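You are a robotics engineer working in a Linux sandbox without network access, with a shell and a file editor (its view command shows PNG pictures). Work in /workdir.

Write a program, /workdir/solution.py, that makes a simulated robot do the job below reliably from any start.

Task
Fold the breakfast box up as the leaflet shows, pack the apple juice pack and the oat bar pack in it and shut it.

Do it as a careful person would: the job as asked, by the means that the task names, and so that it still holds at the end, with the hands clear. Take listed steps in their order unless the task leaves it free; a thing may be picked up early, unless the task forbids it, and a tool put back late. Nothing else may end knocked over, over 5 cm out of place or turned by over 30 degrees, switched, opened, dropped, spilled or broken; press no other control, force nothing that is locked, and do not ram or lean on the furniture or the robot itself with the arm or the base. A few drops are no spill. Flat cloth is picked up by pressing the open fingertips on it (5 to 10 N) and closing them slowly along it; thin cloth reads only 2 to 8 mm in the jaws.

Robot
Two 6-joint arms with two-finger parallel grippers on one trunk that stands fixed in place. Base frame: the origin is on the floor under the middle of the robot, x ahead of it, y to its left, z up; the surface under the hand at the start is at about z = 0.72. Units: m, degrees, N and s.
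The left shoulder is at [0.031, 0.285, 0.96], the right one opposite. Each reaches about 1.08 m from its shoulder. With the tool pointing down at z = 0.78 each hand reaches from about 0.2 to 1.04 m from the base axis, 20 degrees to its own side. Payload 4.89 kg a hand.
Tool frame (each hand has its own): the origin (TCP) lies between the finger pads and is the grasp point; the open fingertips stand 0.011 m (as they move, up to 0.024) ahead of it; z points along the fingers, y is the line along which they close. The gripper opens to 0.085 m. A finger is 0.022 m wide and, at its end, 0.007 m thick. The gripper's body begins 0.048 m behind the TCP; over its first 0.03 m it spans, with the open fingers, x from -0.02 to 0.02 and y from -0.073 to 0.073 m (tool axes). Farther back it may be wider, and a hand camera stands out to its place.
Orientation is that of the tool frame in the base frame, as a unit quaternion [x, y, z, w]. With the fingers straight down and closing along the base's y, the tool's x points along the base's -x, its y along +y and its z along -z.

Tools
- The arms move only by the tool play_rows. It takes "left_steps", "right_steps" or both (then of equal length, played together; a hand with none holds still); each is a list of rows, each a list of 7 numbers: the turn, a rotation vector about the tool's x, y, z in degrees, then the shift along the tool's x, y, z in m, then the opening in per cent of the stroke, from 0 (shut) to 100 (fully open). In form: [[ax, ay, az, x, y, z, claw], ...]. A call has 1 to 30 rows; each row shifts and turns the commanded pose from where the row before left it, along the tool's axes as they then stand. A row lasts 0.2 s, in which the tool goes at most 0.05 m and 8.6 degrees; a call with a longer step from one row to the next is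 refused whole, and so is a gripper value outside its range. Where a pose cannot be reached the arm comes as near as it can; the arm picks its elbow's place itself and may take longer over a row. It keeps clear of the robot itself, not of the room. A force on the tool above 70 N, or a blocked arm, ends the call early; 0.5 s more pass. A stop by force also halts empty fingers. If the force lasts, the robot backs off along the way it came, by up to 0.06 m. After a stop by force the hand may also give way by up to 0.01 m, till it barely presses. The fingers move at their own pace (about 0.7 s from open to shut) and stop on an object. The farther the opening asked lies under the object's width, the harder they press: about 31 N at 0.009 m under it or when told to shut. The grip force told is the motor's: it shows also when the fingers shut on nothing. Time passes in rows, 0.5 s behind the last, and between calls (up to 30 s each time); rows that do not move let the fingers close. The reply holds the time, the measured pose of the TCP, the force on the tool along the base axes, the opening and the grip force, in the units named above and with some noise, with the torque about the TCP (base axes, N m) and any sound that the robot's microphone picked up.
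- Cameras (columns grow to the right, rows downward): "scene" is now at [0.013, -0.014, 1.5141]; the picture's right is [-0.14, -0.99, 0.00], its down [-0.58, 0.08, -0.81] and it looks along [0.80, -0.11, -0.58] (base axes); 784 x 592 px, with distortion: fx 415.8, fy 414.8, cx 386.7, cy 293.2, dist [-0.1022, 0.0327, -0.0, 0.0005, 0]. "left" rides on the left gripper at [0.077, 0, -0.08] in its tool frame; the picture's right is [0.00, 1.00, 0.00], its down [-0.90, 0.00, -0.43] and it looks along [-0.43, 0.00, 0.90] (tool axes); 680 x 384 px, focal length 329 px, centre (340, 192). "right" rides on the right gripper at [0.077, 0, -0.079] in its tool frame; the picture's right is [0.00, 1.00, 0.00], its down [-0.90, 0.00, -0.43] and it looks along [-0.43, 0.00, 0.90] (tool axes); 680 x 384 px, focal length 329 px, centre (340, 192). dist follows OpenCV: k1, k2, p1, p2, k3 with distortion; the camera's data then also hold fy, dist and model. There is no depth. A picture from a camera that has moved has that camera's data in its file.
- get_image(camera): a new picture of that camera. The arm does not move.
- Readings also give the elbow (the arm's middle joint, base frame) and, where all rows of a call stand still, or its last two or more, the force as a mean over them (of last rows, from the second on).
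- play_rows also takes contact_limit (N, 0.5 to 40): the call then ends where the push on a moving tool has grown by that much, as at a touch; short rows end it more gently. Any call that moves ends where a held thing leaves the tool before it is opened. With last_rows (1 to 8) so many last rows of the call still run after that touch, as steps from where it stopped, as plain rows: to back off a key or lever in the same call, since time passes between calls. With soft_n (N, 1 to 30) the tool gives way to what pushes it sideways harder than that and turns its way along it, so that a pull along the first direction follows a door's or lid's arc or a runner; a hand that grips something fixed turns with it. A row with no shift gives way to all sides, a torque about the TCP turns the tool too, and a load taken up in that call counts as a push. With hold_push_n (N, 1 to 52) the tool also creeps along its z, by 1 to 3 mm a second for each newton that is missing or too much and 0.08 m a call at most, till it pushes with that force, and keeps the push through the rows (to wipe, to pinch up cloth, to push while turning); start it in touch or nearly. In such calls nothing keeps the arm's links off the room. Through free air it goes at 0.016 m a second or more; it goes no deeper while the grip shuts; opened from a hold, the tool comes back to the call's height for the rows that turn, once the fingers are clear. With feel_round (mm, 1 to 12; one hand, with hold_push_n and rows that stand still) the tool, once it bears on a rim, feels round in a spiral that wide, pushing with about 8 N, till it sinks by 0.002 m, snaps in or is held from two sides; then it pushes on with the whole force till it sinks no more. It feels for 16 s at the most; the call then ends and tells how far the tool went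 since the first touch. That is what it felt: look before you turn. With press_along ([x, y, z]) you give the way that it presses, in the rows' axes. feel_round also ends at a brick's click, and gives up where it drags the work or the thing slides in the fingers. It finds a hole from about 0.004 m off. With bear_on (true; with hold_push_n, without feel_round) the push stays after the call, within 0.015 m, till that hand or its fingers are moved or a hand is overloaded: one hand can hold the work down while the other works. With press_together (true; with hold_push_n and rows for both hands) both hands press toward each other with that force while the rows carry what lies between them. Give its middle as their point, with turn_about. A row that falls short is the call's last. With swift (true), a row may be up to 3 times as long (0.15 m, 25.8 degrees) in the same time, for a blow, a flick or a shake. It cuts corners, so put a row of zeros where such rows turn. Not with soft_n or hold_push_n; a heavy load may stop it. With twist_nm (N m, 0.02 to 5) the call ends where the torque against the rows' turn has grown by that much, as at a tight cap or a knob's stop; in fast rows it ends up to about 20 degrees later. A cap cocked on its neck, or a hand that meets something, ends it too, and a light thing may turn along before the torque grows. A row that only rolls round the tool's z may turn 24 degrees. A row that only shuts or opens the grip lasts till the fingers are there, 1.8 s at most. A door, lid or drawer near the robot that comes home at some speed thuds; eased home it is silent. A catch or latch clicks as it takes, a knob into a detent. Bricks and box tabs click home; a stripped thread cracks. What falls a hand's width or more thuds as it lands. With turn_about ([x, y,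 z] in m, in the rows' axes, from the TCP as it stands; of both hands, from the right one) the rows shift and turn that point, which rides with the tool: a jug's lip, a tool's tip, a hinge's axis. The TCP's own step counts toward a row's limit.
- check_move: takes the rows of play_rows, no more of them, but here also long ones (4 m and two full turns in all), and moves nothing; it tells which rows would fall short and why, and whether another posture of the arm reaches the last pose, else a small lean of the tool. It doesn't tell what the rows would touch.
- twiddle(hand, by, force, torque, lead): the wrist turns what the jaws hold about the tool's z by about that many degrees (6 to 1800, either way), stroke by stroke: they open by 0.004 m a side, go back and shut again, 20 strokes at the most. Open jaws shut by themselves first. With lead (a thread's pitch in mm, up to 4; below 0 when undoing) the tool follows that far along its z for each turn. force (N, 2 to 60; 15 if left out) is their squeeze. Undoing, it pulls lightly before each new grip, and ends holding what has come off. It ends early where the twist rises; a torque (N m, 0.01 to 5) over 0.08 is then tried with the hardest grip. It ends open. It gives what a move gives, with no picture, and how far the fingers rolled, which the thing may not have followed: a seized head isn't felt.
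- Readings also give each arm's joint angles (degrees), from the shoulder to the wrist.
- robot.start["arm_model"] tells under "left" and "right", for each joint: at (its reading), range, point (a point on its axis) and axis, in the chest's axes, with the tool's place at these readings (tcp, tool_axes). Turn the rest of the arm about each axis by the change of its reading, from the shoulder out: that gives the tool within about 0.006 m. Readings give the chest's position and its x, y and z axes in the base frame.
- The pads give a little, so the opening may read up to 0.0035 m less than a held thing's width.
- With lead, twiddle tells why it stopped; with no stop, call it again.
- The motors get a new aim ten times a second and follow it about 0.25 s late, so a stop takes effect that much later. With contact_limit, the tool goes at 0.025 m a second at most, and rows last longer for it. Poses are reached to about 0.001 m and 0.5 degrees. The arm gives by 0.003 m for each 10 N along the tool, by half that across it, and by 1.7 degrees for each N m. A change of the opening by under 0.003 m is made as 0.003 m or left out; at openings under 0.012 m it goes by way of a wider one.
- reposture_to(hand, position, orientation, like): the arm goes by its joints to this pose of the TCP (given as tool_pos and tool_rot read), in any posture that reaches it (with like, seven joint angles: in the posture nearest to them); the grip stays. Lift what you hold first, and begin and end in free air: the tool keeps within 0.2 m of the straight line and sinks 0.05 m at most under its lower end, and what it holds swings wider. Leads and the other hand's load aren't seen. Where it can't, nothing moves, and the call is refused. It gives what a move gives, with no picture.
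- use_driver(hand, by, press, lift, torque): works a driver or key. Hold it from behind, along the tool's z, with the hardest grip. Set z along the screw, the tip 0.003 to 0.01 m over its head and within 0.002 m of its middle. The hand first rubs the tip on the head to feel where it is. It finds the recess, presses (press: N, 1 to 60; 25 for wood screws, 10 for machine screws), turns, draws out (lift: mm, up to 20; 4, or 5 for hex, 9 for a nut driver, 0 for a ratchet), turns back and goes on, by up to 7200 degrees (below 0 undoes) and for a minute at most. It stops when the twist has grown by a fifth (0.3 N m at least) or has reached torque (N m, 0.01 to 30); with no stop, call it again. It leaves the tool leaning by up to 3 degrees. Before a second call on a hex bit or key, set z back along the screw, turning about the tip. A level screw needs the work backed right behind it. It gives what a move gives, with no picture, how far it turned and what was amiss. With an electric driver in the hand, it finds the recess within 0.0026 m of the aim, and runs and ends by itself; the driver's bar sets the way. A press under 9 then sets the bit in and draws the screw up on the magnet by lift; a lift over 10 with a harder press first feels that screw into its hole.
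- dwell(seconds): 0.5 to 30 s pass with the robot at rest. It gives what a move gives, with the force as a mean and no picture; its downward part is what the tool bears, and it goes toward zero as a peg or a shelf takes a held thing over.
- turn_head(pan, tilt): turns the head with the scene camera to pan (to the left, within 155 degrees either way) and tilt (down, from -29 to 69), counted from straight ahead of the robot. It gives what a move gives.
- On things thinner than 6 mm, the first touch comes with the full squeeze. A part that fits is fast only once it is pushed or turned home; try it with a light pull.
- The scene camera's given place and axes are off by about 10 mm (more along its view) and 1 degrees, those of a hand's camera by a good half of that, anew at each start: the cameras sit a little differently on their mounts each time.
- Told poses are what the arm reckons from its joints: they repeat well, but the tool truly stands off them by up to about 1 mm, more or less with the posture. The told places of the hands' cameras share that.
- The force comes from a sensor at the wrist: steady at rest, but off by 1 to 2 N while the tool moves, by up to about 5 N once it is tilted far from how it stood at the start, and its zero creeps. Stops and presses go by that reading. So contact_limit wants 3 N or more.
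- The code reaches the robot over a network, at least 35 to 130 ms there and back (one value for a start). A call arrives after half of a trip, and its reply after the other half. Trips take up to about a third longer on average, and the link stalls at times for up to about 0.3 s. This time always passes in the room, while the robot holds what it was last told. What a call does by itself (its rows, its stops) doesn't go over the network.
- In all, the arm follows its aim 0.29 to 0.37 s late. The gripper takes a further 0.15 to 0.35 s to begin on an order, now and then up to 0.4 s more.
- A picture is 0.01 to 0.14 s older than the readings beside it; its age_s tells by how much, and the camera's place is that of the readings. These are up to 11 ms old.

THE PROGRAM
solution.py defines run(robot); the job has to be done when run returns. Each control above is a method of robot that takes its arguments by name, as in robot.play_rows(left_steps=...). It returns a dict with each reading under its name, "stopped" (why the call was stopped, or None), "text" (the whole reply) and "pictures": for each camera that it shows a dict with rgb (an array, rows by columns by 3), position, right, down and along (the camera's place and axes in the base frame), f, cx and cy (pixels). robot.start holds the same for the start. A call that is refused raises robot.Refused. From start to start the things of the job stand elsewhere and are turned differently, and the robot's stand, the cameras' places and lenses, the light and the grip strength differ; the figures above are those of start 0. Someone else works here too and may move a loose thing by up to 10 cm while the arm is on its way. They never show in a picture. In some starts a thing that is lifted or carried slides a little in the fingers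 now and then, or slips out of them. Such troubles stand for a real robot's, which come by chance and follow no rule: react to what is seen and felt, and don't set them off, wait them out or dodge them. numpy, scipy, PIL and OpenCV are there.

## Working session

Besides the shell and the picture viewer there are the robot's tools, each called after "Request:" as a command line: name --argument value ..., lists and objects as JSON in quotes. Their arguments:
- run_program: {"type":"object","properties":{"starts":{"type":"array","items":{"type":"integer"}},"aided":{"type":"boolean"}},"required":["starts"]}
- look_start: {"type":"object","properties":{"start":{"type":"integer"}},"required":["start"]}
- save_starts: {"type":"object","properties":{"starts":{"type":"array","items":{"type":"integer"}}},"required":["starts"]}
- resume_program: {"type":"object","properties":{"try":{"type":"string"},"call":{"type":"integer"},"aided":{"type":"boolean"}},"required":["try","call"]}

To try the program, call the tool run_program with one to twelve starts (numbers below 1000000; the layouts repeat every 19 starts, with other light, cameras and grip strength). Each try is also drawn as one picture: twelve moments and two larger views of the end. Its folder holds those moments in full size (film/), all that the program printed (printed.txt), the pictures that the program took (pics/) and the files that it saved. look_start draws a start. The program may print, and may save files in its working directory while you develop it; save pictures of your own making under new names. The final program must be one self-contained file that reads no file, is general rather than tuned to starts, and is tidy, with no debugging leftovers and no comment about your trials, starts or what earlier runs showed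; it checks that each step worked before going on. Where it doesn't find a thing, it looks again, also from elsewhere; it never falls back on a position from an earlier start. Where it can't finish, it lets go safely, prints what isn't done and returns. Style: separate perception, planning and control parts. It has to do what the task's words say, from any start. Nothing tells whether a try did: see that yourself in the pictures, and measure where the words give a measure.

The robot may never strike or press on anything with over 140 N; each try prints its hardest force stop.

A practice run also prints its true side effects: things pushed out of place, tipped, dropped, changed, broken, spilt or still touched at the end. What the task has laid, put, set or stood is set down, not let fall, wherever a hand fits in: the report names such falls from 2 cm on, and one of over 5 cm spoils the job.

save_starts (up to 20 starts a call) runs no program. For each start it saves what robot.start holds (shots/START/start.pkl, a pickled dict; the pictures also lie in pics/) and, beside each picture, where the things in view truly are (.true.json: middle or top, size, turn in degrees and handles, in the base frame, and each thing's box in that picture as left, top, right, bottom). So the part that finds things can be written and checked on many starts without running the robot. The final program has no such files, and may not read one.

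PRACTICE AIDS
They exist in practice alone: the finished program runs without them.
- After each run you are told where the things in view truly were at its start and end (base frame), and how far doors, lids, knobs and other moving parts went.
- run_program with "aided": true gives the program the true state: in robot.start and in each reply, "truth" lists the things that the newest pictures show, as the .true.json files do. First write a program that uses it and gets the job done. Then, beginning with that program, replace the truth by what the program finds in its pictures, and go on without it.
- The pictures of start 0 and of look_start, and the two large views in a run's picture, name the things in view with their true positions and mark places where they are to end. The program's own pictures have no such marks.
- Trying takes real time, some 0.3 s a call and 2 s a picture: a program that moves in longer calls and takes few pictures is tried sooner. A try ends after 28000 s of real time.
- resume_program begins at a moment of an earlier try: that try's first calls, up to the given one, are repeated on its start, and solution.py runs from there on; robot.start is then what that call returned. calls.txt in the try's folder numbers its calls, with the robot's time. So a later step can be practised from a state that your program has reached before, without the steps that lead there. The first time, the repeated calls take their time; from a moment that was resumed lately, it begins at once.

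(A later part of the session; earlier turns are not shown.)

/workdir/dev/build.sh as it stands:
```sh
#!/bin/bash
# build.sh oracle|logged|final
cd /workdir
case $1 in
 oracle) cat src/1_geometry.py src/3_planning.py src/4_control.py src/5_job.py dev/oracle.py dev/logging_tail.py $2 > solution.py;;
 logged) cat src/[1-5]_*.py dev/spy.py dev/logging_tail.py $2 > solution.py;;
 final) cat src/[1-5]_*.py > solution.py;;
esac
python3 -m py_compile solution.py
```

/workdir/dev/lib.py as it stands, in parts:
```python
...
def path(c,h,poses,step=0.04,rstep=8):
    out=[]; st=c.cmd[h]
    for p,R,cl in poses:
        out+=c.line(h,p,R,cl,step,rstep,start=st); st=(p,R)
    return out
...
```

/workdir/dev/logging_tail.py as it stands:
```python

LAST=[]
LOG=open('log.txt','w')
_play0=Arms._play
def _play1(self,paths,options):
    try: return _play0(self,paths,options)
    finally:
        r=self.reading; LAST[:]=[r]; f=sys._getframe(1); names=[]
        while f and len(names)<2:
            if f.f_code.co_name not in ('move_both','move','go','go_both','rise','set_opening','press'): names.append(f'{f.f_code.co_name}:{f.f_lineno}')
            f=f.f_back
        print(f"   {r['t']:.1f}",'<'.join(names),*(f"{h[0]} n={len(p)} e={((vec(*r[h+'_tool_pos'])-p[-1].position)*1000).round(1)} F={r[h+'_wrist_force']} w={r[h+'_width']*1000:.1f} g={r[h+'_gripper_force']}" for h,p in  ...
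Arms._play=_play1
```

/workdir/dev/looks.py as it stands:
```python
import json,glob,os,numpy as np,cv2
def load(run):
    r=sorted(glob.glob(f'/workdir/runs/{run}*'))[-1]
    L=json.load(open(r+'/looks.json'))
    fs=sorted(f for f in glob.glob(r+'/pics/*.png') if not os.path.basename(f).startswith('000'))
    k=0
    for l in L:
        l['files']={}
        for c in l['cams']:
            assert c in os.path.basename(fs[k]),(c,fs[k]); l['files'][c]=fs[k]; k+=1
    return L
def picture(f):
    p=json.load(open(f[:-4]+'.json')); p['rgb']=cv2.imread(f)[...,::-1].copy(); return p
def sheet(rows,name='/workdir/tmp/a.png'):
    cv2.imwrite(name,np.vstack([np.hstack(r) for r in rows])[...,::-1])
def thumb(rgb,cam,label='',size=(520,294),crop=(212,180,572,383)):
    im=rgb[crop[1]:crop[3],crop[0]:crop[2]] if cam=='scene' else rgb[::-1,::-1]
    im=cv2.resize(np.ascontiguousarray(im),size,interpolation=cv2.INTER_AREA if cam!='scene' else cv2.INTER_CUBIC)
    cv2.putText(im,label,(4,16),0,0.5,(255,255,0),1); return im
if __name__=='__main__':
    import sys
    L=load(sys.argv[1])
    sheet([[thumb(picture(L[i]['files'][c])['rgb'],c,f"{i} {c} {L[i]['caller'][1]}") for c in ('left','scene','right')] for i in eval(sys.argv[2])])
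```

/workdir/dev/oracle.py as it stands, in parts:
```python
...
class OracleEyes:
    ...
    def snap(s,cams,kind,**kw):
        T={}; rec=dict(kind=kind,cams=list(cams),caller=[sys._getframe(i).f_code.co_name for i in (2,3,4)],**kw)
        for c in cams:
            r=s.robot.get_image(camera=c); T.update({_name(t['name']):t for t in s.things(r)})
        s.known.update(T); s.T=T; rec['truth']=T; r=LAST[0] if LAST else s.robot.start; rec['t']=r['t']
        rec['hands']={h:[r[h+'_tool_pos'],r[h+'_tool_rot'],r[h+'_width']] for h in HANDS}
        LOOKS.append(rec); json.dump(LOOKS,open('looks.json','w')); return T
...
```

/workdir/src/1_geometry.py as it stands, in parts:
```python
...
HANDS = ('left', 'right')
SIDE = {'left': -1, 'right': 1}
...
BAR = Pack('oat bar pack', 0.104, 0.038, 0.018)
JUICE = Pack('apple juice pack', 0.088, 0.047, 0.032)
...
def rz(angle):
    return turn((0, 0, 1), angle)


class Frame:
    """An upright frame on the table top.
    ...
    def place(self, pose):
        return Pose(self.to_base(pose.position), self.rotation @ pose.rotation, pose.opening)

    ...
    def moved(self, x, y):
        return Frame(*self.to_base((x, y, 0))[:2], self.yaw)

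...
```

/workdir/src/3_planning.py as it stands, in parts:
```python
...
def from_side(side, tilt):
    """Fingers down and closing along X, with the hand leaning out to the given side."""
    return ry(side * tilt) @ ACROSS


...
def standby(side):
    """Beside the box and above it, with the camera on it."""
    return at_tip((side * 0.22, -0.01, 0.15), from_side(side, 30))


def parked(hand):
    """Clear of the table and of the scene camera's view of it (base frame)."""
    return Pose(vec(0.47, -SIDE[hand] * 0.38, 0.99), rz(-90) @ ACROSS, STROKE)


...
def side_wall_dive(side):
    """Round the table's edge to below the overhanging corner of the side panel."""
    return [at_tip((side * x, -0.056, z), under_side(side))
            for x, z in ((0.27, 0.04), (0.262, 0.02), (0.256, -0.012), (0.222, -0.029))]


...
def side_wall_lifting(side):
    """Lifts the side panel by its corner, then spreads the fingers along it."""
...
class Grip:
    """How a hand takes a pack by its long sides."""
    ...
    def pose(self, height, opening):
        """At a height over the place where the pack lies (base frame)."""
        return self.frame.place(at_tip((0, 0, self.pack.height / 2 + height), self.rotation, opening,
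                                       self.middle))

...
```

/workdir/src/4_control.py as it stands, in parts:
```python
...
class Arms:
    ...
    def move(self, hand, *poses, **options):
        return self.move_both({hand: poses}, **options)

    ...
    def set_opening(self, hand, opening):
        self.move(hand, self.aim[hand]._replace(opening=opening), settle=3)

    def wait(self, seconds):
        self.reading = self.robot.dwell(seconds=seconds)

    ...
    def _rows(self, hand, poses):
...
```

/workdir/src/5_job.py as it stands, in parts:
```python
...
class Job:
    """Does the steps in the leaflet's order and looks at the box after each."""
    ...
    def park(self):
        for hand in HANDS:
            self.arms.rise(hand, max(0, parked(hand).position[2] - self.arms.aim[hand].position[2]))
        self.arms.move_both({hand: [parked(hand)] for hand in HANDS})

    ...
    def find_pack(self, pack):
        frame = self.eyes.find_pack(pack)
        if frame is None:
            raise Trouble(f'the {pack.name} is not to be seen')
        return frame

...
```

View /workdir/tmp/a.png

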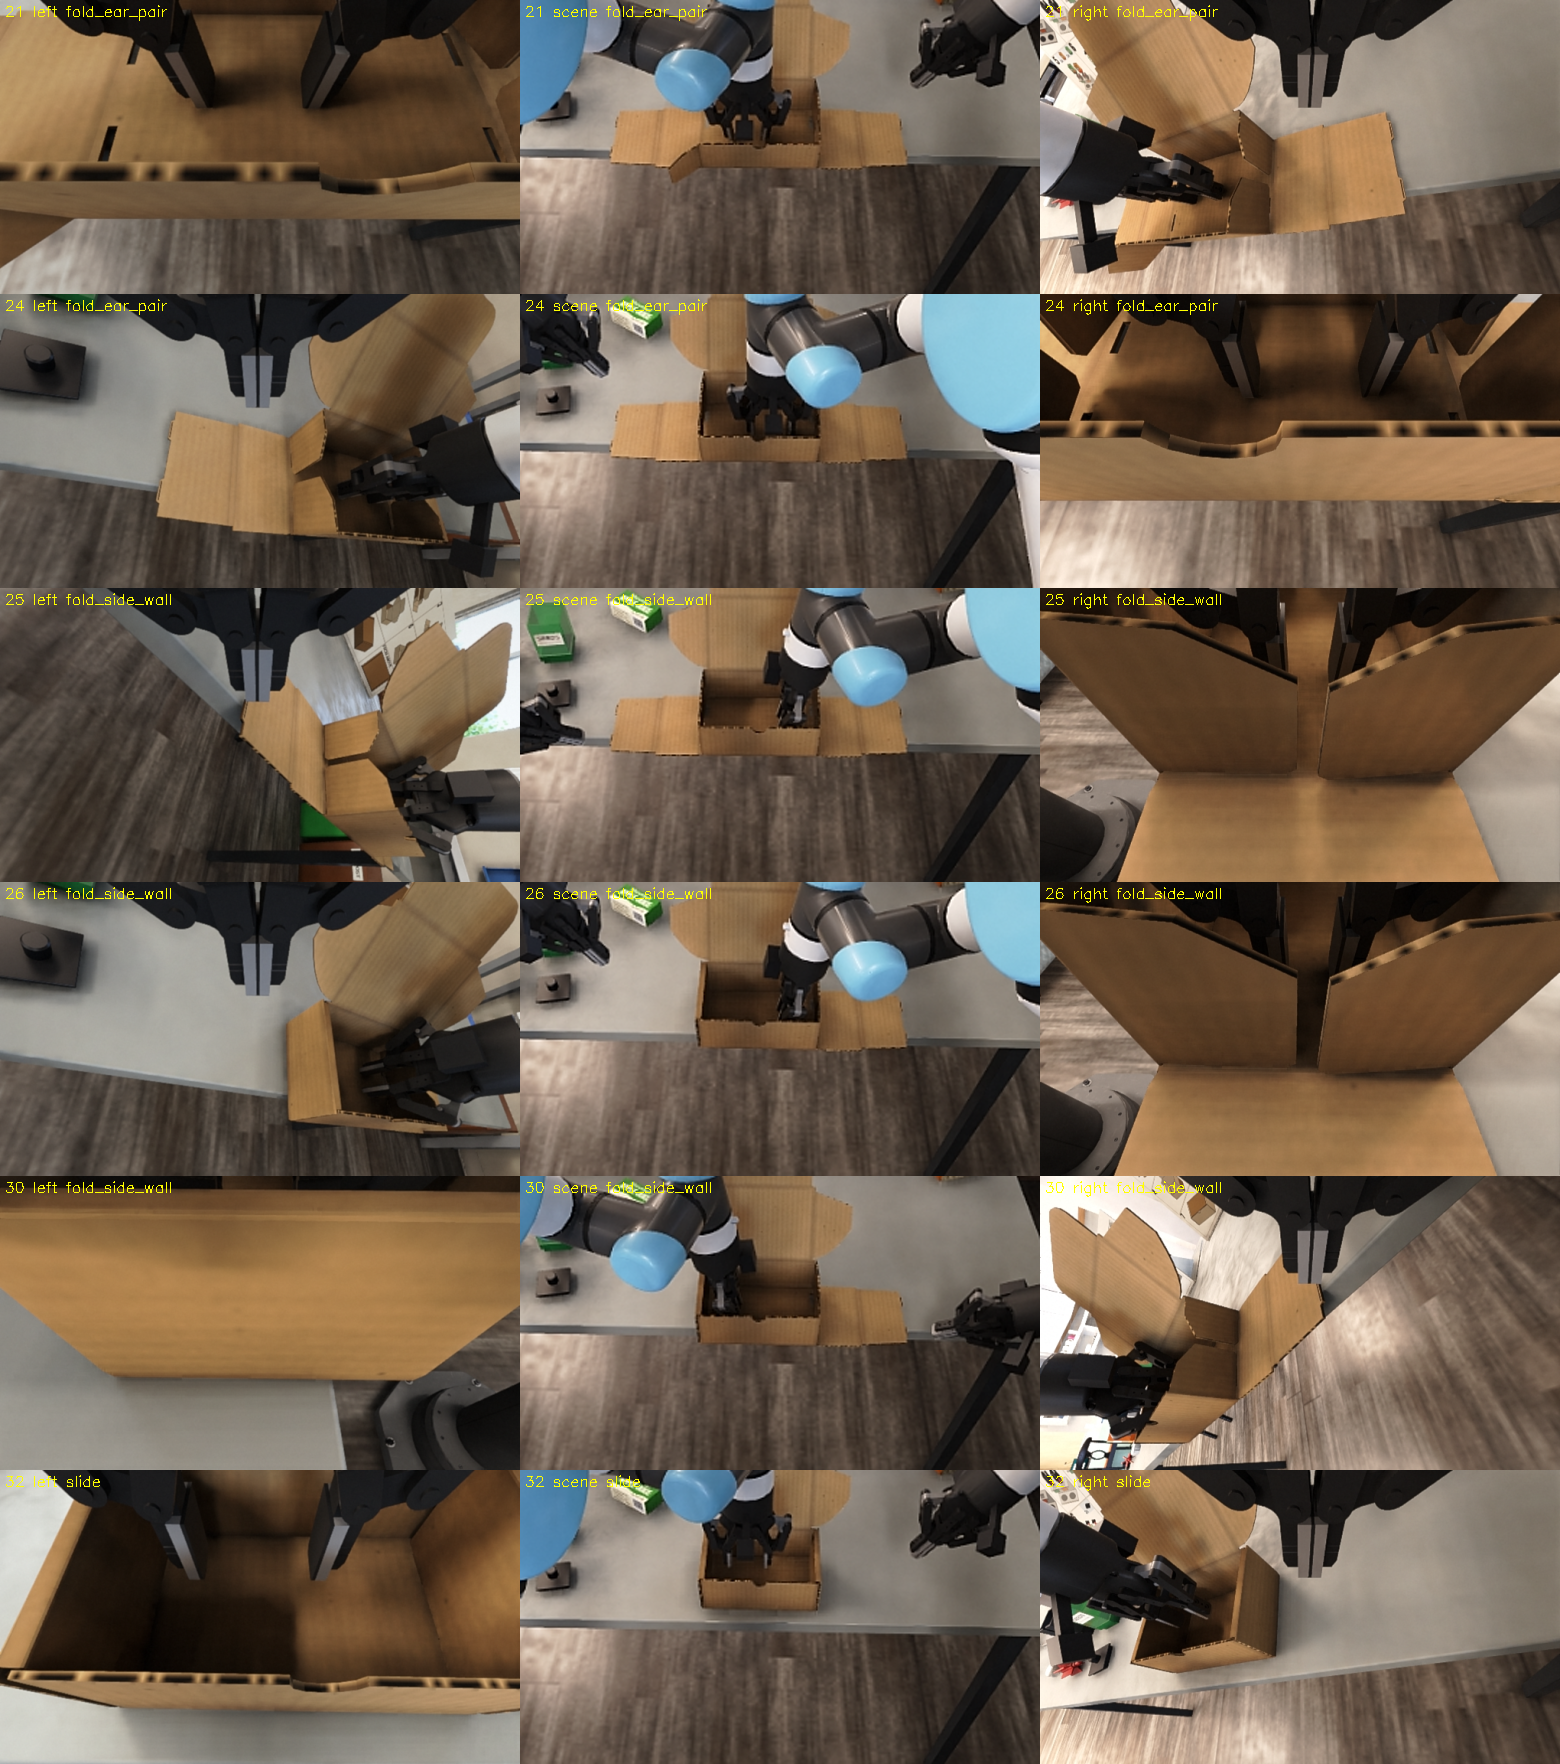

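```bash
cd /workdir; python3 - <<'E'
import pickle,numpy as np,cv2
ims=[]
for s in range(0,19):
    d=pickle.load(open(f'shots/{s}/start.pkl','rb')); p=d['pictures']['scene']
    im=p['rgb'][250:520,130:610].copy()
    im=cv2.resize(im,(384,216),interpolation=cv2.INTER_AREA); cv2.putText(im,str(s),(4,16),0,0.6,(255,255,0),2); ims.append(im)
ims.append(np.zeros_like(ims[0]))
cv2.imwrite('tmp/a.png',np.vstack([np.hstack(ims[i*4:i*4+4]) for i in range(5)])[...,::-1])
E
```

```text
(no output)
```

View /workdir/tmp/a.png

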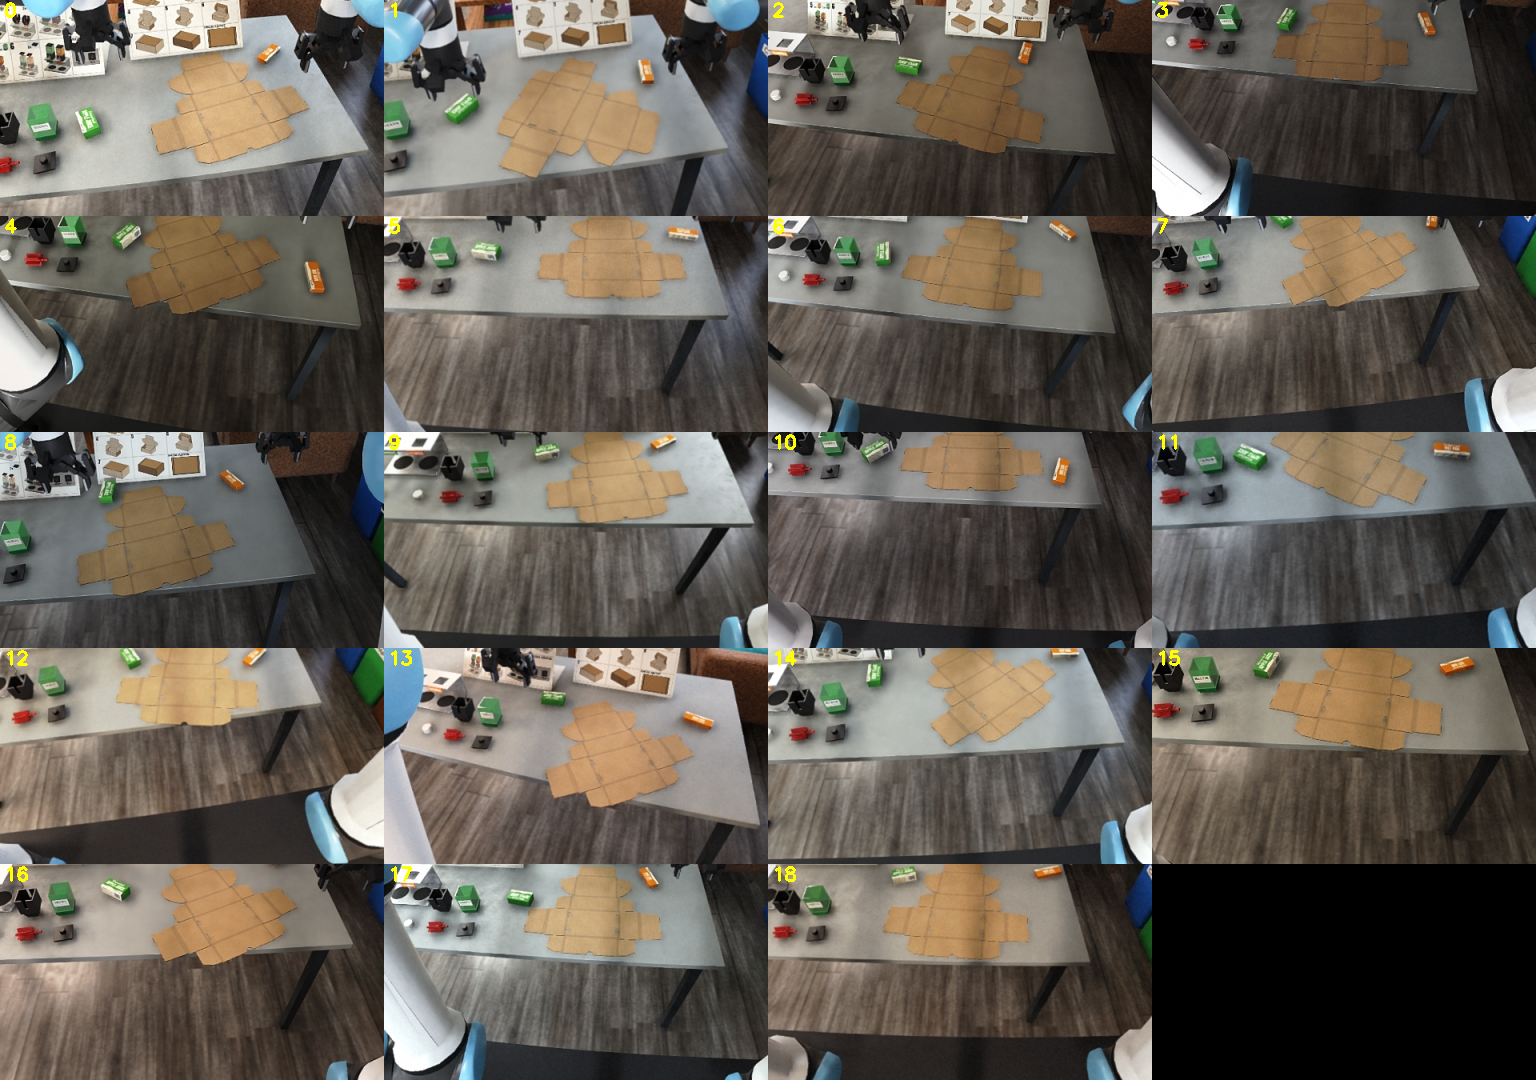

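```bash
cd /workdir; cat dev/x1.py; cat runs/053_start17/printed.txt | head -40; cat runs/053_start16/printed.txt | head -40; tail -32 runs/052_start16/log.txt | cut -c1-170
```

```text
def run(robot):
    job=Job(robot); a=job.arms; job.park()
    if job.eyes.known['breakfast box']['centre'][0]<0.55:
        for x in (0.437,0.41):
            F=Frame(x,0,-90)
            a.move_both({h:[F.place(standby(SIDE[h]))] for h in HANDS})
            def chk(name,h,poses):
                r=robot.check_move(**{h+'_steps':a._rows(h,[F.place(p) for p in poses])}); t=r['text']
                print(x,name,h,t[:230].replace('\n',' ') if 'short' in t else 'ok')
            global BEFORE_WALL
            for yaw,tilt in ((0,10),(0,25),(20,10),(35,10)):
                BEFORE_WALL=rz(yaw)@ry(tilt)@rx(35)@ACROSS
                chk(f'front{yaw},{tilt}','right',front_wall_raising())
            a.move('right',parked('right'))
            chk('hold','left',[on_floor(*BACK_WALL_HOLD,0.05),on_floor(*BACK_WALL_HOLD)])
            chk('rock','left',[on_floor(*ROCKING_HOLD),swung(on_floor(*ROCKING_HOLD),vec(0,-.037,0),rx(22))])
            F=Frame(x-0.008,0,-90)
            chk('ear','left',ear_folding(-1,-1)); chk('right','left',wall_righting(-1,-1)[0])
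            chk('dive','left',side_wall_dive(-1)+side_wall_lifting(-1)); chk('roll','left',side_wall_rolling(-1)+[side_wall_pinch(-1,0)])
        return
    for pack in (BAR,JUICE):
        fr=job.find_pack(pack); h='right' if pack is BAR else 'left'; g=Grip(h,pack,fr); W=pack.width
        a.move(h,g.pose(0.16,W+.026),g.pose(0.03,W+.026)); a.move(h,g.pose(0,W+.026),step=0.01)
        for sq in ((0.0,0.5,1,1.5,2,2.5) if pack is BAR else (0.5,1,2)):
            a.set_opening(h,W+0.008); a.set_opening(h,W-sq/1000+0.0035); w0=a.reading[h+'_width']; a.set_opening(h,W-sq/1000)
            r=a.reading; s=f"{pack.name[:5]} sq={sq} w0={w0} w={r[h+'_width']} g={r[h+'_gripper_force']}"
            a.move(h,g.pose(0.015,W-sq/1000),settle=2); r=a.reading
            T=job.eyes.snap([h],'pack'); print(s,f"lifted w={r[h+'_width']} g={r[h+'_gripper_force']} z={T[pack.name]['centre'][2]}",T[pack.name]['size'])
            a.move(h,g.pose(0,W-sq/1000),step=0.004)
        a.set_opening(h,W+.026); a.move(h,g.pose(0.07,W+.026)); job.eyes.snap([h],'pack'); job.park()
oat b sq=0.0 w0=0.0413 w=0.0385 g=0.0 lifted w=0.0385 g=0.1 z=0.729 [0.104, 0.038, 0.018]
oat b sq=0.5 w0=0.0413 w=0.0375 g=1.4 lifted w=0.0375 g=1.0 z=0.744 [0.104, 0.038, 0.018]
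oat b sq=1 w0=0.0405 w=0.038 g=1.2 lifted w=0.038 g=0.8 z=0.743 [0.104, 0.038, 0.018]
oat b sq=1.5 w0=0.0395 w=0.0365 g=0.0 lifted w=0.0365 g=0.1 z=0.729 [0.104, 0.038, 0.018]
oat b sq=2 w0=0.0395 w=0.0365 g=0.1 lifted w=0.0365 g=0.0 z=0.729 [0.104, 0.038, 0.018]
oat b sq=2.5 w0=0.0395 w=0.0355 g=0.1 lifted w=0.0355 g=0.0 z=0.729 [0.104, 0.038, 0.018]
apple sq=0.5 w0=0.0505 w=0.0467 g=1.6 lifted w=0.0467 g=1.4 z=0.749 [0.088, 0.047, 0.032]
apple sq=1 w0=0.0495 w=0.0467 g=2.1 lifted w=0.0465 g=1.9 z=0.75 [0.088, 0.047, 0.032]
apple sq=2 w0=0.0485 w=0.0455 g=2.9 lifted w=0.0455 g=2.5 z=0.75 [0.088, 0.047, 0.032]
oat b sq=0.0 w0=0.0411 w=0.0384 g=0.2 lifted w=0.0384 g=0.1 z=0.729 [0.104, 0.038, 0.018]
oat b sq=0.5 w0=0.0408 w=0.0381 g=0.0 lifted w=0.0384 g=1.8 z=0.728 [0.104, 0.038, 0.018]
oat b sq=1 w0=0.0405 w=0.0376 g=0.4 lifted w=0.0376 g=1.3 z=0.728 [0.104, 0.038, 0.018]
oat b sq=1.5 w0=0.0396 w=0.036 g=0.1 lifted w=0.036 g=0.0 z=0.728 [0.104, 0.038, 0.018]
oat b sq=2 w0=0.0399 w=0.036 g=0.0 lifted w=0.036 g=0.1 z=0.728 [0.104, 0.038, 0.018]
oat b sq=2.5 w0=0.0393 w=0.0355 g=1.1 lifted w=0.0355 g=1.0 z=0.743 [0.104, 0.038, 0.018]
apple sq=0.5 w0=0.0503 w=0.0467 g=1.7 lifted w=0.0467 g=1.6 z=0.75 [0.088, 0.047, 0.032]
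apple sq=1 w0=0.0496 w=0.0467 g=2.6 lifted w=0.0464 g=3.1 z=0.75 [0.088, 0.047, 0.032]
apple sq=2 w0=0.0485 w=0.0464 g=4.5 lifted w=0.0464 g=5.4 z=0.75 [0.088, 0.047, 0.032]
   387.0 park:845<fold_side_walls:1033 r n=3 e=[ 0.4 -0.1 -0.5] F=[0.1, 1.0, 0.9] w=0.0 g=28.5  
   390.7 park:846<fold_side_walls:1033 l n=10 e=[ 0.7 -0.3 -0.7] F=[-0.3, -0.8, -0.2] w=85.2 g=0.0 r n=10 e=[-1.1  0.4  0.1] F=[1.1, 1.8, -0.1] w=85.2 g=0.2  
   395.0 pick_up:1087<put_in_box:1126 r n=17 e=[ 0.7 -1.3  1.6] F=[-0.1, 0.7, 1.2] w=64.4 g=0.1  
   396.3 pick_up:1093<put_in_box:1126 r n=2 e=[-0.5 -0.1  0.2] F=[0.3, 0.8, 0.6] w=64.4 g=0.2  
   397.9 pick_up:1094<put_in_box:1126 r n=4 e=[ 0.3 -0.6  0.2] F=[0.6, 0.9, 0.7] w=64.4 g=0.0  
   400.4 pick_up:1095<put_in_box:1126 r n=4 e=[ 0.8  0.2 -0.3] F=[-0.1, 0.2, 0.1] w=37.6 g=0.0  stopped in row 4 (right hand): the held thing left the tool; the commanded
   401.4 pick_up:1095<put_in_box:1126 r n=1 e=[-0.1  0.4 -0.2] F=[0.5, 1.2, -0.8] w=35.2 g=0.9  
   402.8 pick_up:1096<put_in_box:1126 r n=3 e=[-0.1 -0.5 -0.3] F=[0.5, 0.8, -0.9] w=35.2 g=1.1  
   404.8 pick_up:1087<put_in_box:1126 r n=6 e=[0.5 0.5 1.5] F=[0.1, 0.5, 0.4] w=63.9 g=0.0  
   406.1 pick_up:1093<put_in_box:1126 r n=2 e=[-0.3 -0.3 -0.9] F=[-0.1, 0.4, 1.4] w=63.9 g=0.0  
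   407.5 pick_up:1094<put_in_box:1126 r n=3 e=[-0.3 -0.1  0.6] F=[-0.5, 0.9, 0.6] w=63.9 g=0.1  
   409.6 pick_up:1095<put_in_box:1126 r n=4 e=[ 0.   0.  -0.4] F=[-0.3, 1.3, 0.5] w=35.5 g=0.4  
   411.0 pick_up:1096<put_in_box:1126 r n=3 e=[ 0.2 -0.2 -0.4] F=[0.1, 1.1, -0.5] w=35.2 g=0.1  
   413.0 pick_up:1087<put_in_box:1126 r n=6 e=[-0.1 -0.2  0.4] F=[0.4, 0.2, -0.3] w=63.9 g=0.1  
   414.3 pick_up:1093<put_in_box:1126 r n=2 e=[-0.6  0.5  0.4] F=[1.1, 1.0, 0.9] w=63.9 g=0.1  
   415.9 pick_up:1094<put_in_box:1126 r n=4 e=[ 0.5  0.2 -0.3] F=[0.9, 0.3, 0.6] w=63.9 g=0.1  
   417.9 pick_up:1095<put_in_box:1126 r n=4 e=[ 0.   0.  -0.2] F=[1.1, 0.2, 0.5] w=35.2 g=0.5  
   419.2 pick_up:1096<put_in_box:1126 r n=3 e=[-0.3 -0.7  0.2] F=[0.5, 0.6, 0.1] w=35.2 g=0.0  
   421.3 pick_up:1087<put_in_box:1126 r n=6 e=[0.4 0.4 0.2] F=[0.4, 0.6, 0.6] w=63.9 g=0.1  
   422.6 pick_up:1093<put_in_box:1126 r n=2 e=[-0.2 -0.4 -0.6] F=[0.2, 0.4, 0.1] w=63.9 g=0.0  
   424.0 pick_up:1094<put_in_box:1126 r n=3 e=[ 0.1 -0.4  0.3] F=[-0.4, 0.6, 1.1] w=63.9 g=0.0  
   426.2 pick_up:1095<put_in_box:1126 r n=4 e=[0.1 0.1 0. ] F=[-0.1, 1.0, 1.1] w=35.5 g=0.8  
   427.6 pick_up:1096<put_in_box:1126 r n=3 e=[-0.1  0.7 -0.8] F=[0.3, 0.3, 0.2] w=35.2 g=0.0  
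   429.6 pick_up:1087<put_in_box:1126 r n=6 e=[ 0.8 -0.2  1. ] F=[0.0, 1.1, 0.5] w=63.9 g=0.1  
   430.9 pick_up:1093<put_in_box:1126 r n=2 e=[-0.4  0.2  0.5] F=[0.0, 1.3, -0.2] w=63.9 g=0.1  
   432.5 pick_up:1094<put_in_box:1126 r n=4 e=[-0.3 -0.6 -0.8] F=[-0.5, 0.8, 0.1] w=63.9 g=0.1  
   434.4 pick_up:1095<put_in_box:1126 r n=4 e=[-0.1  0.1  0.2] F=[0.4, 0.7, 0.7] w=35.5 g=1.1  
   435.8 pick_up:1096<put_in_box:1126 r n=3 e=[ 0.2  0.5 -0.7] F=[0.0, 0.4, -0.5] w=35.2 g=0.1  
   436.8 let_go:866<withdraw:1209 l n=1 e=[0.  0.  0.2] F=[-0.2, 0.0, -0.7] w=85.2 g=0.0  
   438.5 let_go:866<withdraw:1209 r n=1 e=[0.1 0.2 0.5] F=[-0.4, 0.8, 0.1] w=39.9 g=0.2  
   439.4 park:845<withdraw:1210 l n=1 e=[ 0.1 -0.1  0. ] F=[-0.2, 0.1, -0.7] w=85.2 g=0.0  
   441.2 park:845<withdraw:1210 r n=5 e=[-1.1  0.  -9.5] F=[0.1, 0.9, -0.3] w=39.9 g=0.1   right hand out of reach, approached as far as the arm can: row 5 (row 5: joint 
```

```bash
cd /workdir; cat runs/053_start18/printed.txt | cut -c1-420 | head -40; tail -5 runs/052_start18/log.txt | cut -c1-600
```

```text
0.437 front0,10 right right hand would fall short: row 2, 3, 4, 5, 6, 7, 8, 9 (row 2: the arm would meet the robot's body; short by 0.043 m and 0.0 degrees; another posture of the arm reaches the last pose)
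0.437 front0,25 right right hand would fall short: row 1, 2, 3, 4, 5, 6, 7, 8, 9, 10 (row 1: the arm would meet the robot's body; short by 0.118 m and 17.0 degrees; another posture of the arm reaches the last pose)
0.437 front20,10 right right hand would fall short: row 2, 3, 4, 5, 6, 7 (row 2: the arm would meet the robot's body; short by 0.036 m and 0.0 degrees; another posture of the arm reaches the last pose)
0.437 front35,10 right right hand would fall short: row 1, 2, 3, 4 (row 1: the arm would meet the robot's body; short by 0.067 m and 12.0 degrees; another posture of the arm reaches the last pose)
0.437 hold left ok
0.437 rock left ok
0.437 ear left left hand would fall short: row 2, 3 (row 2: the arm would meet the robot's body; short by 0.019 m and 0.0 degrees; another posture of the arm reaches the last pose)
0.437 right left ok
0.437 dive left left hand would fall short: row 4, 7, 8, 9, 10 (row 4: the arm would meet the robot's body; short by 0.009 m and 0.0 degrees; another posture of the arm reaches the last pose)
0.437 roll left ok
0.41 front0,10 right right hand would fall short: row 2, 3, 4, 5, 6, 7, 8, 9, 10 (row 2: the arm would meet the robot's body; short by 0.042 m and 0.0 degrees; another posture of the arm reaches the last pose)
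0.41 front0,25 right right hand would fall short: row 1, 2, 3, 4, 5, 6, 7, 8, 9, 10, 11, 12, 13, 14, 15, 16, 17, 18, 19 (row 1: the arm would meet the robot's body; short by 0.144 m and 21.0 degrees; another posture of the arm reaches the last pose)
0.41 front20,10 right right hand would fall short: row 1, 2, 3, 4, 5, 6, 7, 8, 9, 10, 11 (row 1: the arm would meet the robot's body; short by 0.116 m and 19.0 degrees; another posture of the arm reaches the last pose)
0.41 front35,10 right right hand would fall short: row 1, 2, 3, 4, 5, 6, 7, 8, 9, 10, 11, 12 (row 1: the arm would meet the robot's body; short by 0.11 m and 21.0 degrees; another posture of the arm reaches the last pose)
0.41 hold left ok
0.41 rock left ok
0.41 ear left left hand would fall short: row 2, 3, 4, 5 (row 2: the arm would meet the robot's body; short by 0.047 m and 0.0 degrees; another posture of the arm reaches the last pose)
0.41 right left left hand would fall short: row 2 (row 2: the arm would meet the robot's body; short by 0.004 m and 0.0 degrees; another posture of the arm reaches the last pose)
0.41 dive left left hand would fall short: row 1, 2, 3, 4, 5, 6, 7, 8, 9, 10 (row 1: the arm would meet the robot's body; short by 0.037 m and 7.0 degrees; another posture of the arm reaches the last pose)
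0.41 roll left ok
   91.6 let_go:866<withdraw:1209 l n=1 e=[ 0.  -1.  -9.3] F=[0.0, 0.9, 0.6] w=0.0 g=24.7  
   92.5 let_go:866<withdraw:1209 r n=1 e=[ 0.5 -0.3 -0.5] F=[-1.9, 1.7, 1.2] w=0.0 g=24.0  
   94.3 park:845<withdraw:1210 l n=6 e=[-0.1 -0.1  0.8] F=[0.3, 0.7, 0.9] w=0.0 g=24.7  
   96.0 park:845<withdraw:1210 r n=5 e=[-0.6  0.2  1. ] F=[-1.2, 1.3, 1.3] w=0.0 g=23.5  
   98.7 park:846<withdraw:1210 l n=10 e=[-0.3 -0.4  0.2] F=[0.2, -0.2, 0.5] w=85.3 g=0.0 r n=10 e=[-0.2  0.4 -1.6] F=[-0.4, 0.9, -0.1] w=85.3 g=0.0  
```

```bash
cd /workdir; python3 - <<'E'
import sys; sys.path.insert(0,'dev')
from looks import *
rows=[]
for run in ('053_start17','053_start16'):
    L=load(run); ims=[]
    for i,l in enumerate(L):
        if l['cams']==['right']:
            im=picture(l['files']['right'])['rgb'][::-1,::-1][20:330,220:460].copy(); cv2.putText(im,f'{run[-2:]} {i}',(4,16),0,0.5,(255,255,0),1); ims.append(im)
    rows.append(ims[:7])
sheet(rows)
E
```

```text
(no output)
```

View /workdir/tmp/a.png

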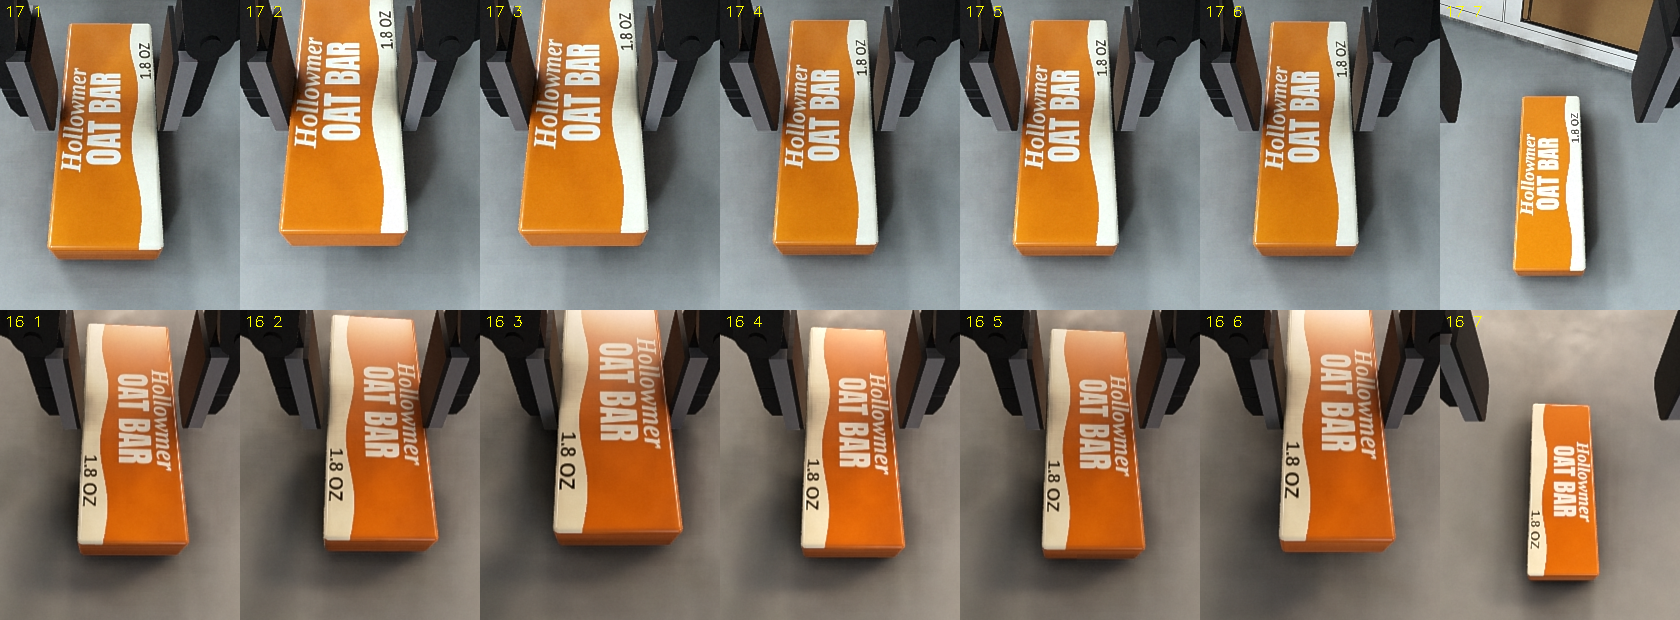

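```bash
cd /workdir; sed -n 4,42p runs/053_start16/log.txt | cut -c1-200; python3 - <<'E'
import json
L=json.load(open('/workdir/runs/053_start16/looks.json'))
for l in L[:8]: print(l['truth'].get('oat bar pack'), l['hands']['right'][0])
E
```

```text
   10.1 run:1314<<module>:74 r n=18 e=[0.2 0.4 0.5] F=[0.6, 0.8, 0.3] w=63.9 g=0.1  
   11.7 run:1314<<module>:74 r n=4 e=[-0.   0.   0.2] F=[0.7, 1.1, 0.6] w=63.9 g=0.0  
   13.6 run:1316<<module>:74 r n=4 e=[-0.1  0.   0. ] F=[-0.2, 1.6, 0.3] w=46.1 g=0.1  
   15.6 run:1316<<module>:74 r n=4 e=[0. 0. 0.] F=[0.0, 1.7, 0.0] w=41.1 g=0.1  
   17.2 run:1316<<module>:74 r n=4 e=[0. 0. 0.] F=[0.0, 1.9, 0.4] w=38.4 g=0.2  
   18.6 run:1318<<module>:74 r n=3 e=[-0.4  0.  -0.2] F=[0.4, 0.8, 0.1] w=38.4 g=0.1  
   21.3 run:1320<<module>:74 r n=4 e=[1.3 0.2 9.8] F=[-1.9, 0.4, 16.1] w=39.9 g=4.9  
   24.6 run:1316<<module>:74 r n=4 e=[ 1.3  0.4 11.7] F=[0.3, 0.6, -0.1] w=45.6 g=0.2  
   26.6 run:1316<<module>:74 r n=4 e=[0. 0. 0.] F=[0.3, 0.7, -0.1] w=40.8 g=0.1  
   28.1 run:1316<<module>:74 r n=4 e=[0. 0. 0.] F=[0.2, 0.6, -0.2] w=38.1 g=0.0  
   29.5 run:1318<<module>:74 r n=3 e=[ 0.4 -0.3 -5.7] F=[0.6, 2.6, 9.5] w=38.4 g=1.8  
   31.9 run:1320<<module>:74 r n=4 e=[ 2.7 -0.1  5.8] F=[-1.6, 2.9, 28.3] w=39.6 g=11.7  
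   34.8 run:1316<<module>:74 r n=4 e=[ 3.9 -0.6  7.5] F=[0.2, 0.4, 0.1] w=46.4 g=0.2  
   36.8 run:1316<<module>:74 r n=4 e=[0.  0.  0.2] F=[0.7, 0.3, 0.9] w=40.5 g=0.1  
   38.4 run:1316<<module>:74 r n=4 e=[ 0.3 -0.1  0.3] F=[1.1, 0.4, 1.5] w=37.6 g=0.4  
   39.7 run:1318<<module>:74 r n=3 e=[ -4.9   0.5 -19.6] F=[-0.1, 1.7, 0.5] w=37.6 g=1.3  
   41.0 run:1320<<module>:74 r n=2 e=[ 0.4 -0.5 -0.2] F=[0.1, 0.5, 0.0] w=37.6 g=0.8  
   43.0 run:1316<<module>:74 r n=4 e=[0. 0. 0.] F=[0.2, 0.9, 0.4] w=45.6 g=0.0  
   45.0 run:1316<<module>:74 r n=4 e=[0. 0. 0.] F=[0.2, 0.5, 0.3] w=39.6 g=0.0  
   46.9 run:1316<<module>:74 r n=4 e=[-0.1  0.   0.3] F=[0.3, 0.5, 0.2] w=39.3 g=0.0  stopped in row 4 (right hand): the held thing left the tool; the commanded pose is now the measured one
   48.5 run:1316<<module>:74 r n=1 e=[0.  0.  0.3] F=[0.3, 0.4, 0.4] w=36.0 g=0.1  
   49.9 run:1318<<module>:74 r n=3 e=[ 0.2 -0.6 -0.9] F=[-0.2, 0.7, 0.3] w=36.0 g=0.0  
   51.6 run:1320<<module>:74 r n=4 e=[-0.2  0.4  7. ] F=[1.7, 1.3, 2.9] w=36.4 g=0.6  
   53.6 run:1316<<module>:74 r n=4 e=[ 0.   0.1 -6.4] F=[-0.1, 0.2, 0.5] w=46.1 g=0.0  
   55.6 run:1316<<module>:74 r n=4 e=[0. 0. 0.] F=[0.0, 0.2, 0.3] w=39.9 g=0.2  
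   57.5 run:1316<<module>:74 r n=4 e=[0. 0. 0.] F=[0.3, 0.3, 0.6] w=36.0 g=0.0  
   58.9 run:1318<<module>:74 r n=3 e=[-0.1 -0.5  0.1] F=[0.0, 0.8, 0.6] w=36.0 g=0.1  
   60.6 run:1320<<module>:74 r n=4 e=[-0.1  0.6  0. ] F=[1.0, 1.0, 1.4] w=36.0 g=0.5  
   62.6 run:1316<<module>:74 r n=4 e=[0.  0.1 0. ] F=[0.9, 0.7, 1.1] w=46.1 g=0.0  
   64.6 run:1316<<module>:74 r n=4 e=[0.1 0.  0. ] F=[1.1, 0.7, 1.1] w=39.3 g=0.1  
   66.2 run:1316<<module>:74 r n=4 e=[-0.1 -0.1  0. ] F=[1.1, 0.4, 1.2] w=35.5 g=1.1  
   67.5 run:1318<<module>:74 r n=3 e=[-0.3 -0.5 -0.6] F=[0.3, 1.2, -0.8] w=35.5 g=1.0  
   69.5 run:1320<<module>:74 r n=4 e=[-0.1  0.6 -0.1] F=[-0.5, 0.1, 0.0] w=35.5 g=1.3  
   71.5 run:1321<<module>:74 r n=4 e=[0.  0.1 0.2] F=[-0.6, 0.2, 0.8] w=64.4 g=0.0  
   72.7 run:1321<<module>:74 r n=2 e=[-0.6  0.  -0.4] F=[0.0, 0.8, 0.1] w=64.4 g=0.1  
   73.8 park:845<run:1321 l n=1 e=[ 0.2  0.2 -0.1] F=[-0.1, 0.2, 0.7] w=85.2 g=0.1  
   75.7 park:845<run:1321 r n=5 e=[-1.7  0.2  0. ] F=[0.0, 1.3, -0.4] w=64.4 g=0.1  
   79.3 park:846<run:1321 l n=14 e=[-0.2  0.2 -0.1] F=[0.1, -0.4, 0.2] w=85.2 g=0.1 r n=14 e=[2.3 1.4 4.1] F=[0.3, 0.5, 0.4] w=85.2 g=0.1  
   84.3 run:1314<<module>:74 l n=20 e=[-0.3 -0.5 -0.3] F=[0.3, 0.2, 0.7] w=73.3 g=0.2  
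{'name': 'oat bar pack', 'centre': [0.963, -0.402, 0.729], 'size': [0.104, 0.038, 0.018], 'yaw': -71.0, 'tilt': 0, 'foot_top_z': [0.72, 0.738]} [0.4701, -0.3797, 0.9895]
{'name': 'oat bar pack', 'centre': [0.963, -0.402, 0.729], 'size': [0.104, 0.038, 0.018], 'yaw': -71.0, 'tilt': 0, 'foot_top_z': [0.72, 0.738]} [0.9614, -0.402, 0.7631]
{'name': 'oat bar pack', 'centre': [0.966, -0.402, 0.728], 'size': [0.104, 0.038, 0.018], 'yaw': -71.0, 'tilt': 0, 'foot_top_z': [0.719, 0.737]} [0.9622, -0.4023, 0.7576]
{'name': 'oat bar pack', 'centre': [0.958, -0.403, 0.728], 'size': [0.104, 0.038, 0.018], 'yaw': -71.0, 'tilt': 0, 'foot_top_z': [0.719, 0.737]} [0.9569, -0.4015, 0.7437]
{'name': 'oat bar pack', 'centre': [0.965, -0.403, 0.728], 'size': [0.104, 0.038, 0.018], 'yaw': -71.0, 'tilt': 0, 'foot_top_z': [0.719, 0.737]} [0.962, -0.4026, 0.7624]
{'name': 'oat bar pack', 'centre': [0.965, -0.403, 0.728], 'size': [0.104, 0.038, 0.018], 'yaw': -71.0, 'tilt': 0, 'foot_top_z': [0.719, 0.737]} [0.9617, -0.4025, 0.7634]
{'name': 'oat bar pack', 'centre': [0.965, -0.404, 0.743], 'size': [0.104, 0.038, 0.018], 'yaw': -71.0, 'tilt': 0, 'foot_top_z': [0.734, 0.752]} [0.9615, -0.4025, 0.7627]
{'name': 'oat bar pack', 'centre': [0.965, -0.403, 0.728], 'size': [0.104, 0.038, 0.018], 'yaw': -71.0, 'tilt': 0, 'foot_top_z': [0.719, 0.737]} [0.9612, -0.402, 0.8179]
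```

```bash
cd /workdir; cat > dev/x2.py <<'E'

def run(robot):
    job=Job(robot); a=job.arms; job.park()
    if job.eyes.known['breakfast box']['centre'][0]<0.55:
        global under_side
        for h in HANDS:
            s=SIDE[h]
            a.move(h,Frame(0.47,0,-90).place(standby(s)))
            for x in (0.429,0.41,0.38):
                out=[]
                for sh in (0,-0.04,0.04):
                  for yaw,tilt in ((12,55),(6,55),(0,55),(-6,55),(0,45),(6,45),(6,65),(0,65)):
                    under_side=lambda side:rz(-side*yaw)@from_side(side,tilt)
                    F=Frame(x,0,-90).moved(s*sh,0)
                    t=robot.check_move(**{h+'_steps':a._rows(h,[F.place(p) for p in side_wall_dive(s)+side_wall_lifting(s)])})['text']
                    m=re.search(r'short by ([\d.]+)',t); out.append(f"{yaw}/{tilt}:{int(float(m.group(1))*1000) if m else '-'}")
                  out.append('|')
                print(h,x,*out)
            a.move(h,parked(h))
        return
    for pack in (BAR,JUICE):
        fr=job.find_pack(pack); h='right' if pack is BAR else 'left'; g=Grip(h,pack,fr); W=pack.width
        a.move(h,g.pose(0.16,W+.026),g.pose(0.03,W+.026)); a.move(h,g.pose(0,W+.026),step=0.01)
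        out=[]
        for sq in ((0.2,0.5,0.8,1.1,1.4) if pack is BAR else (0.3,0.7,1.2)):
            a.set_opening(h,W+0.005); a.set_opening(h,W-sq/1000); a.wait(0.6)
            r=a.reading; s=f"{sq}: w={r[h+'_width']*1000:.1f} g={r[h+'_gripper_force']} fz={r[h+'_wrist_force'][2]}"
            if r[h+'_gripper_force']>0.5:
                a.move(h,g.pose(0.008,W-sq/1000),settle=2); a.wait(0.6); r=a.reading
                T=job.eyes.snap([h],'pack'); s+=f" up w={r[h+'_width']*1000:.1f} g={r[h+'_gripper_force']} fz={r[h+'_wrist_force'][2]} z={T[pack.name]['centre'][2]}"
                a.move(h,g.pose(0,W-sq/1000),step=0.004)
            out.append(s)
        print(pack.name[:3],' | '.join(out))
        a.set_opening(h,W+.026); a.move(h,g.pose(0.07,W+.026)); job.eyes.snap([h],'pack'); job.park()
E
dev/build.sh oracle dev/x2.py
```

```text
(no output)
```

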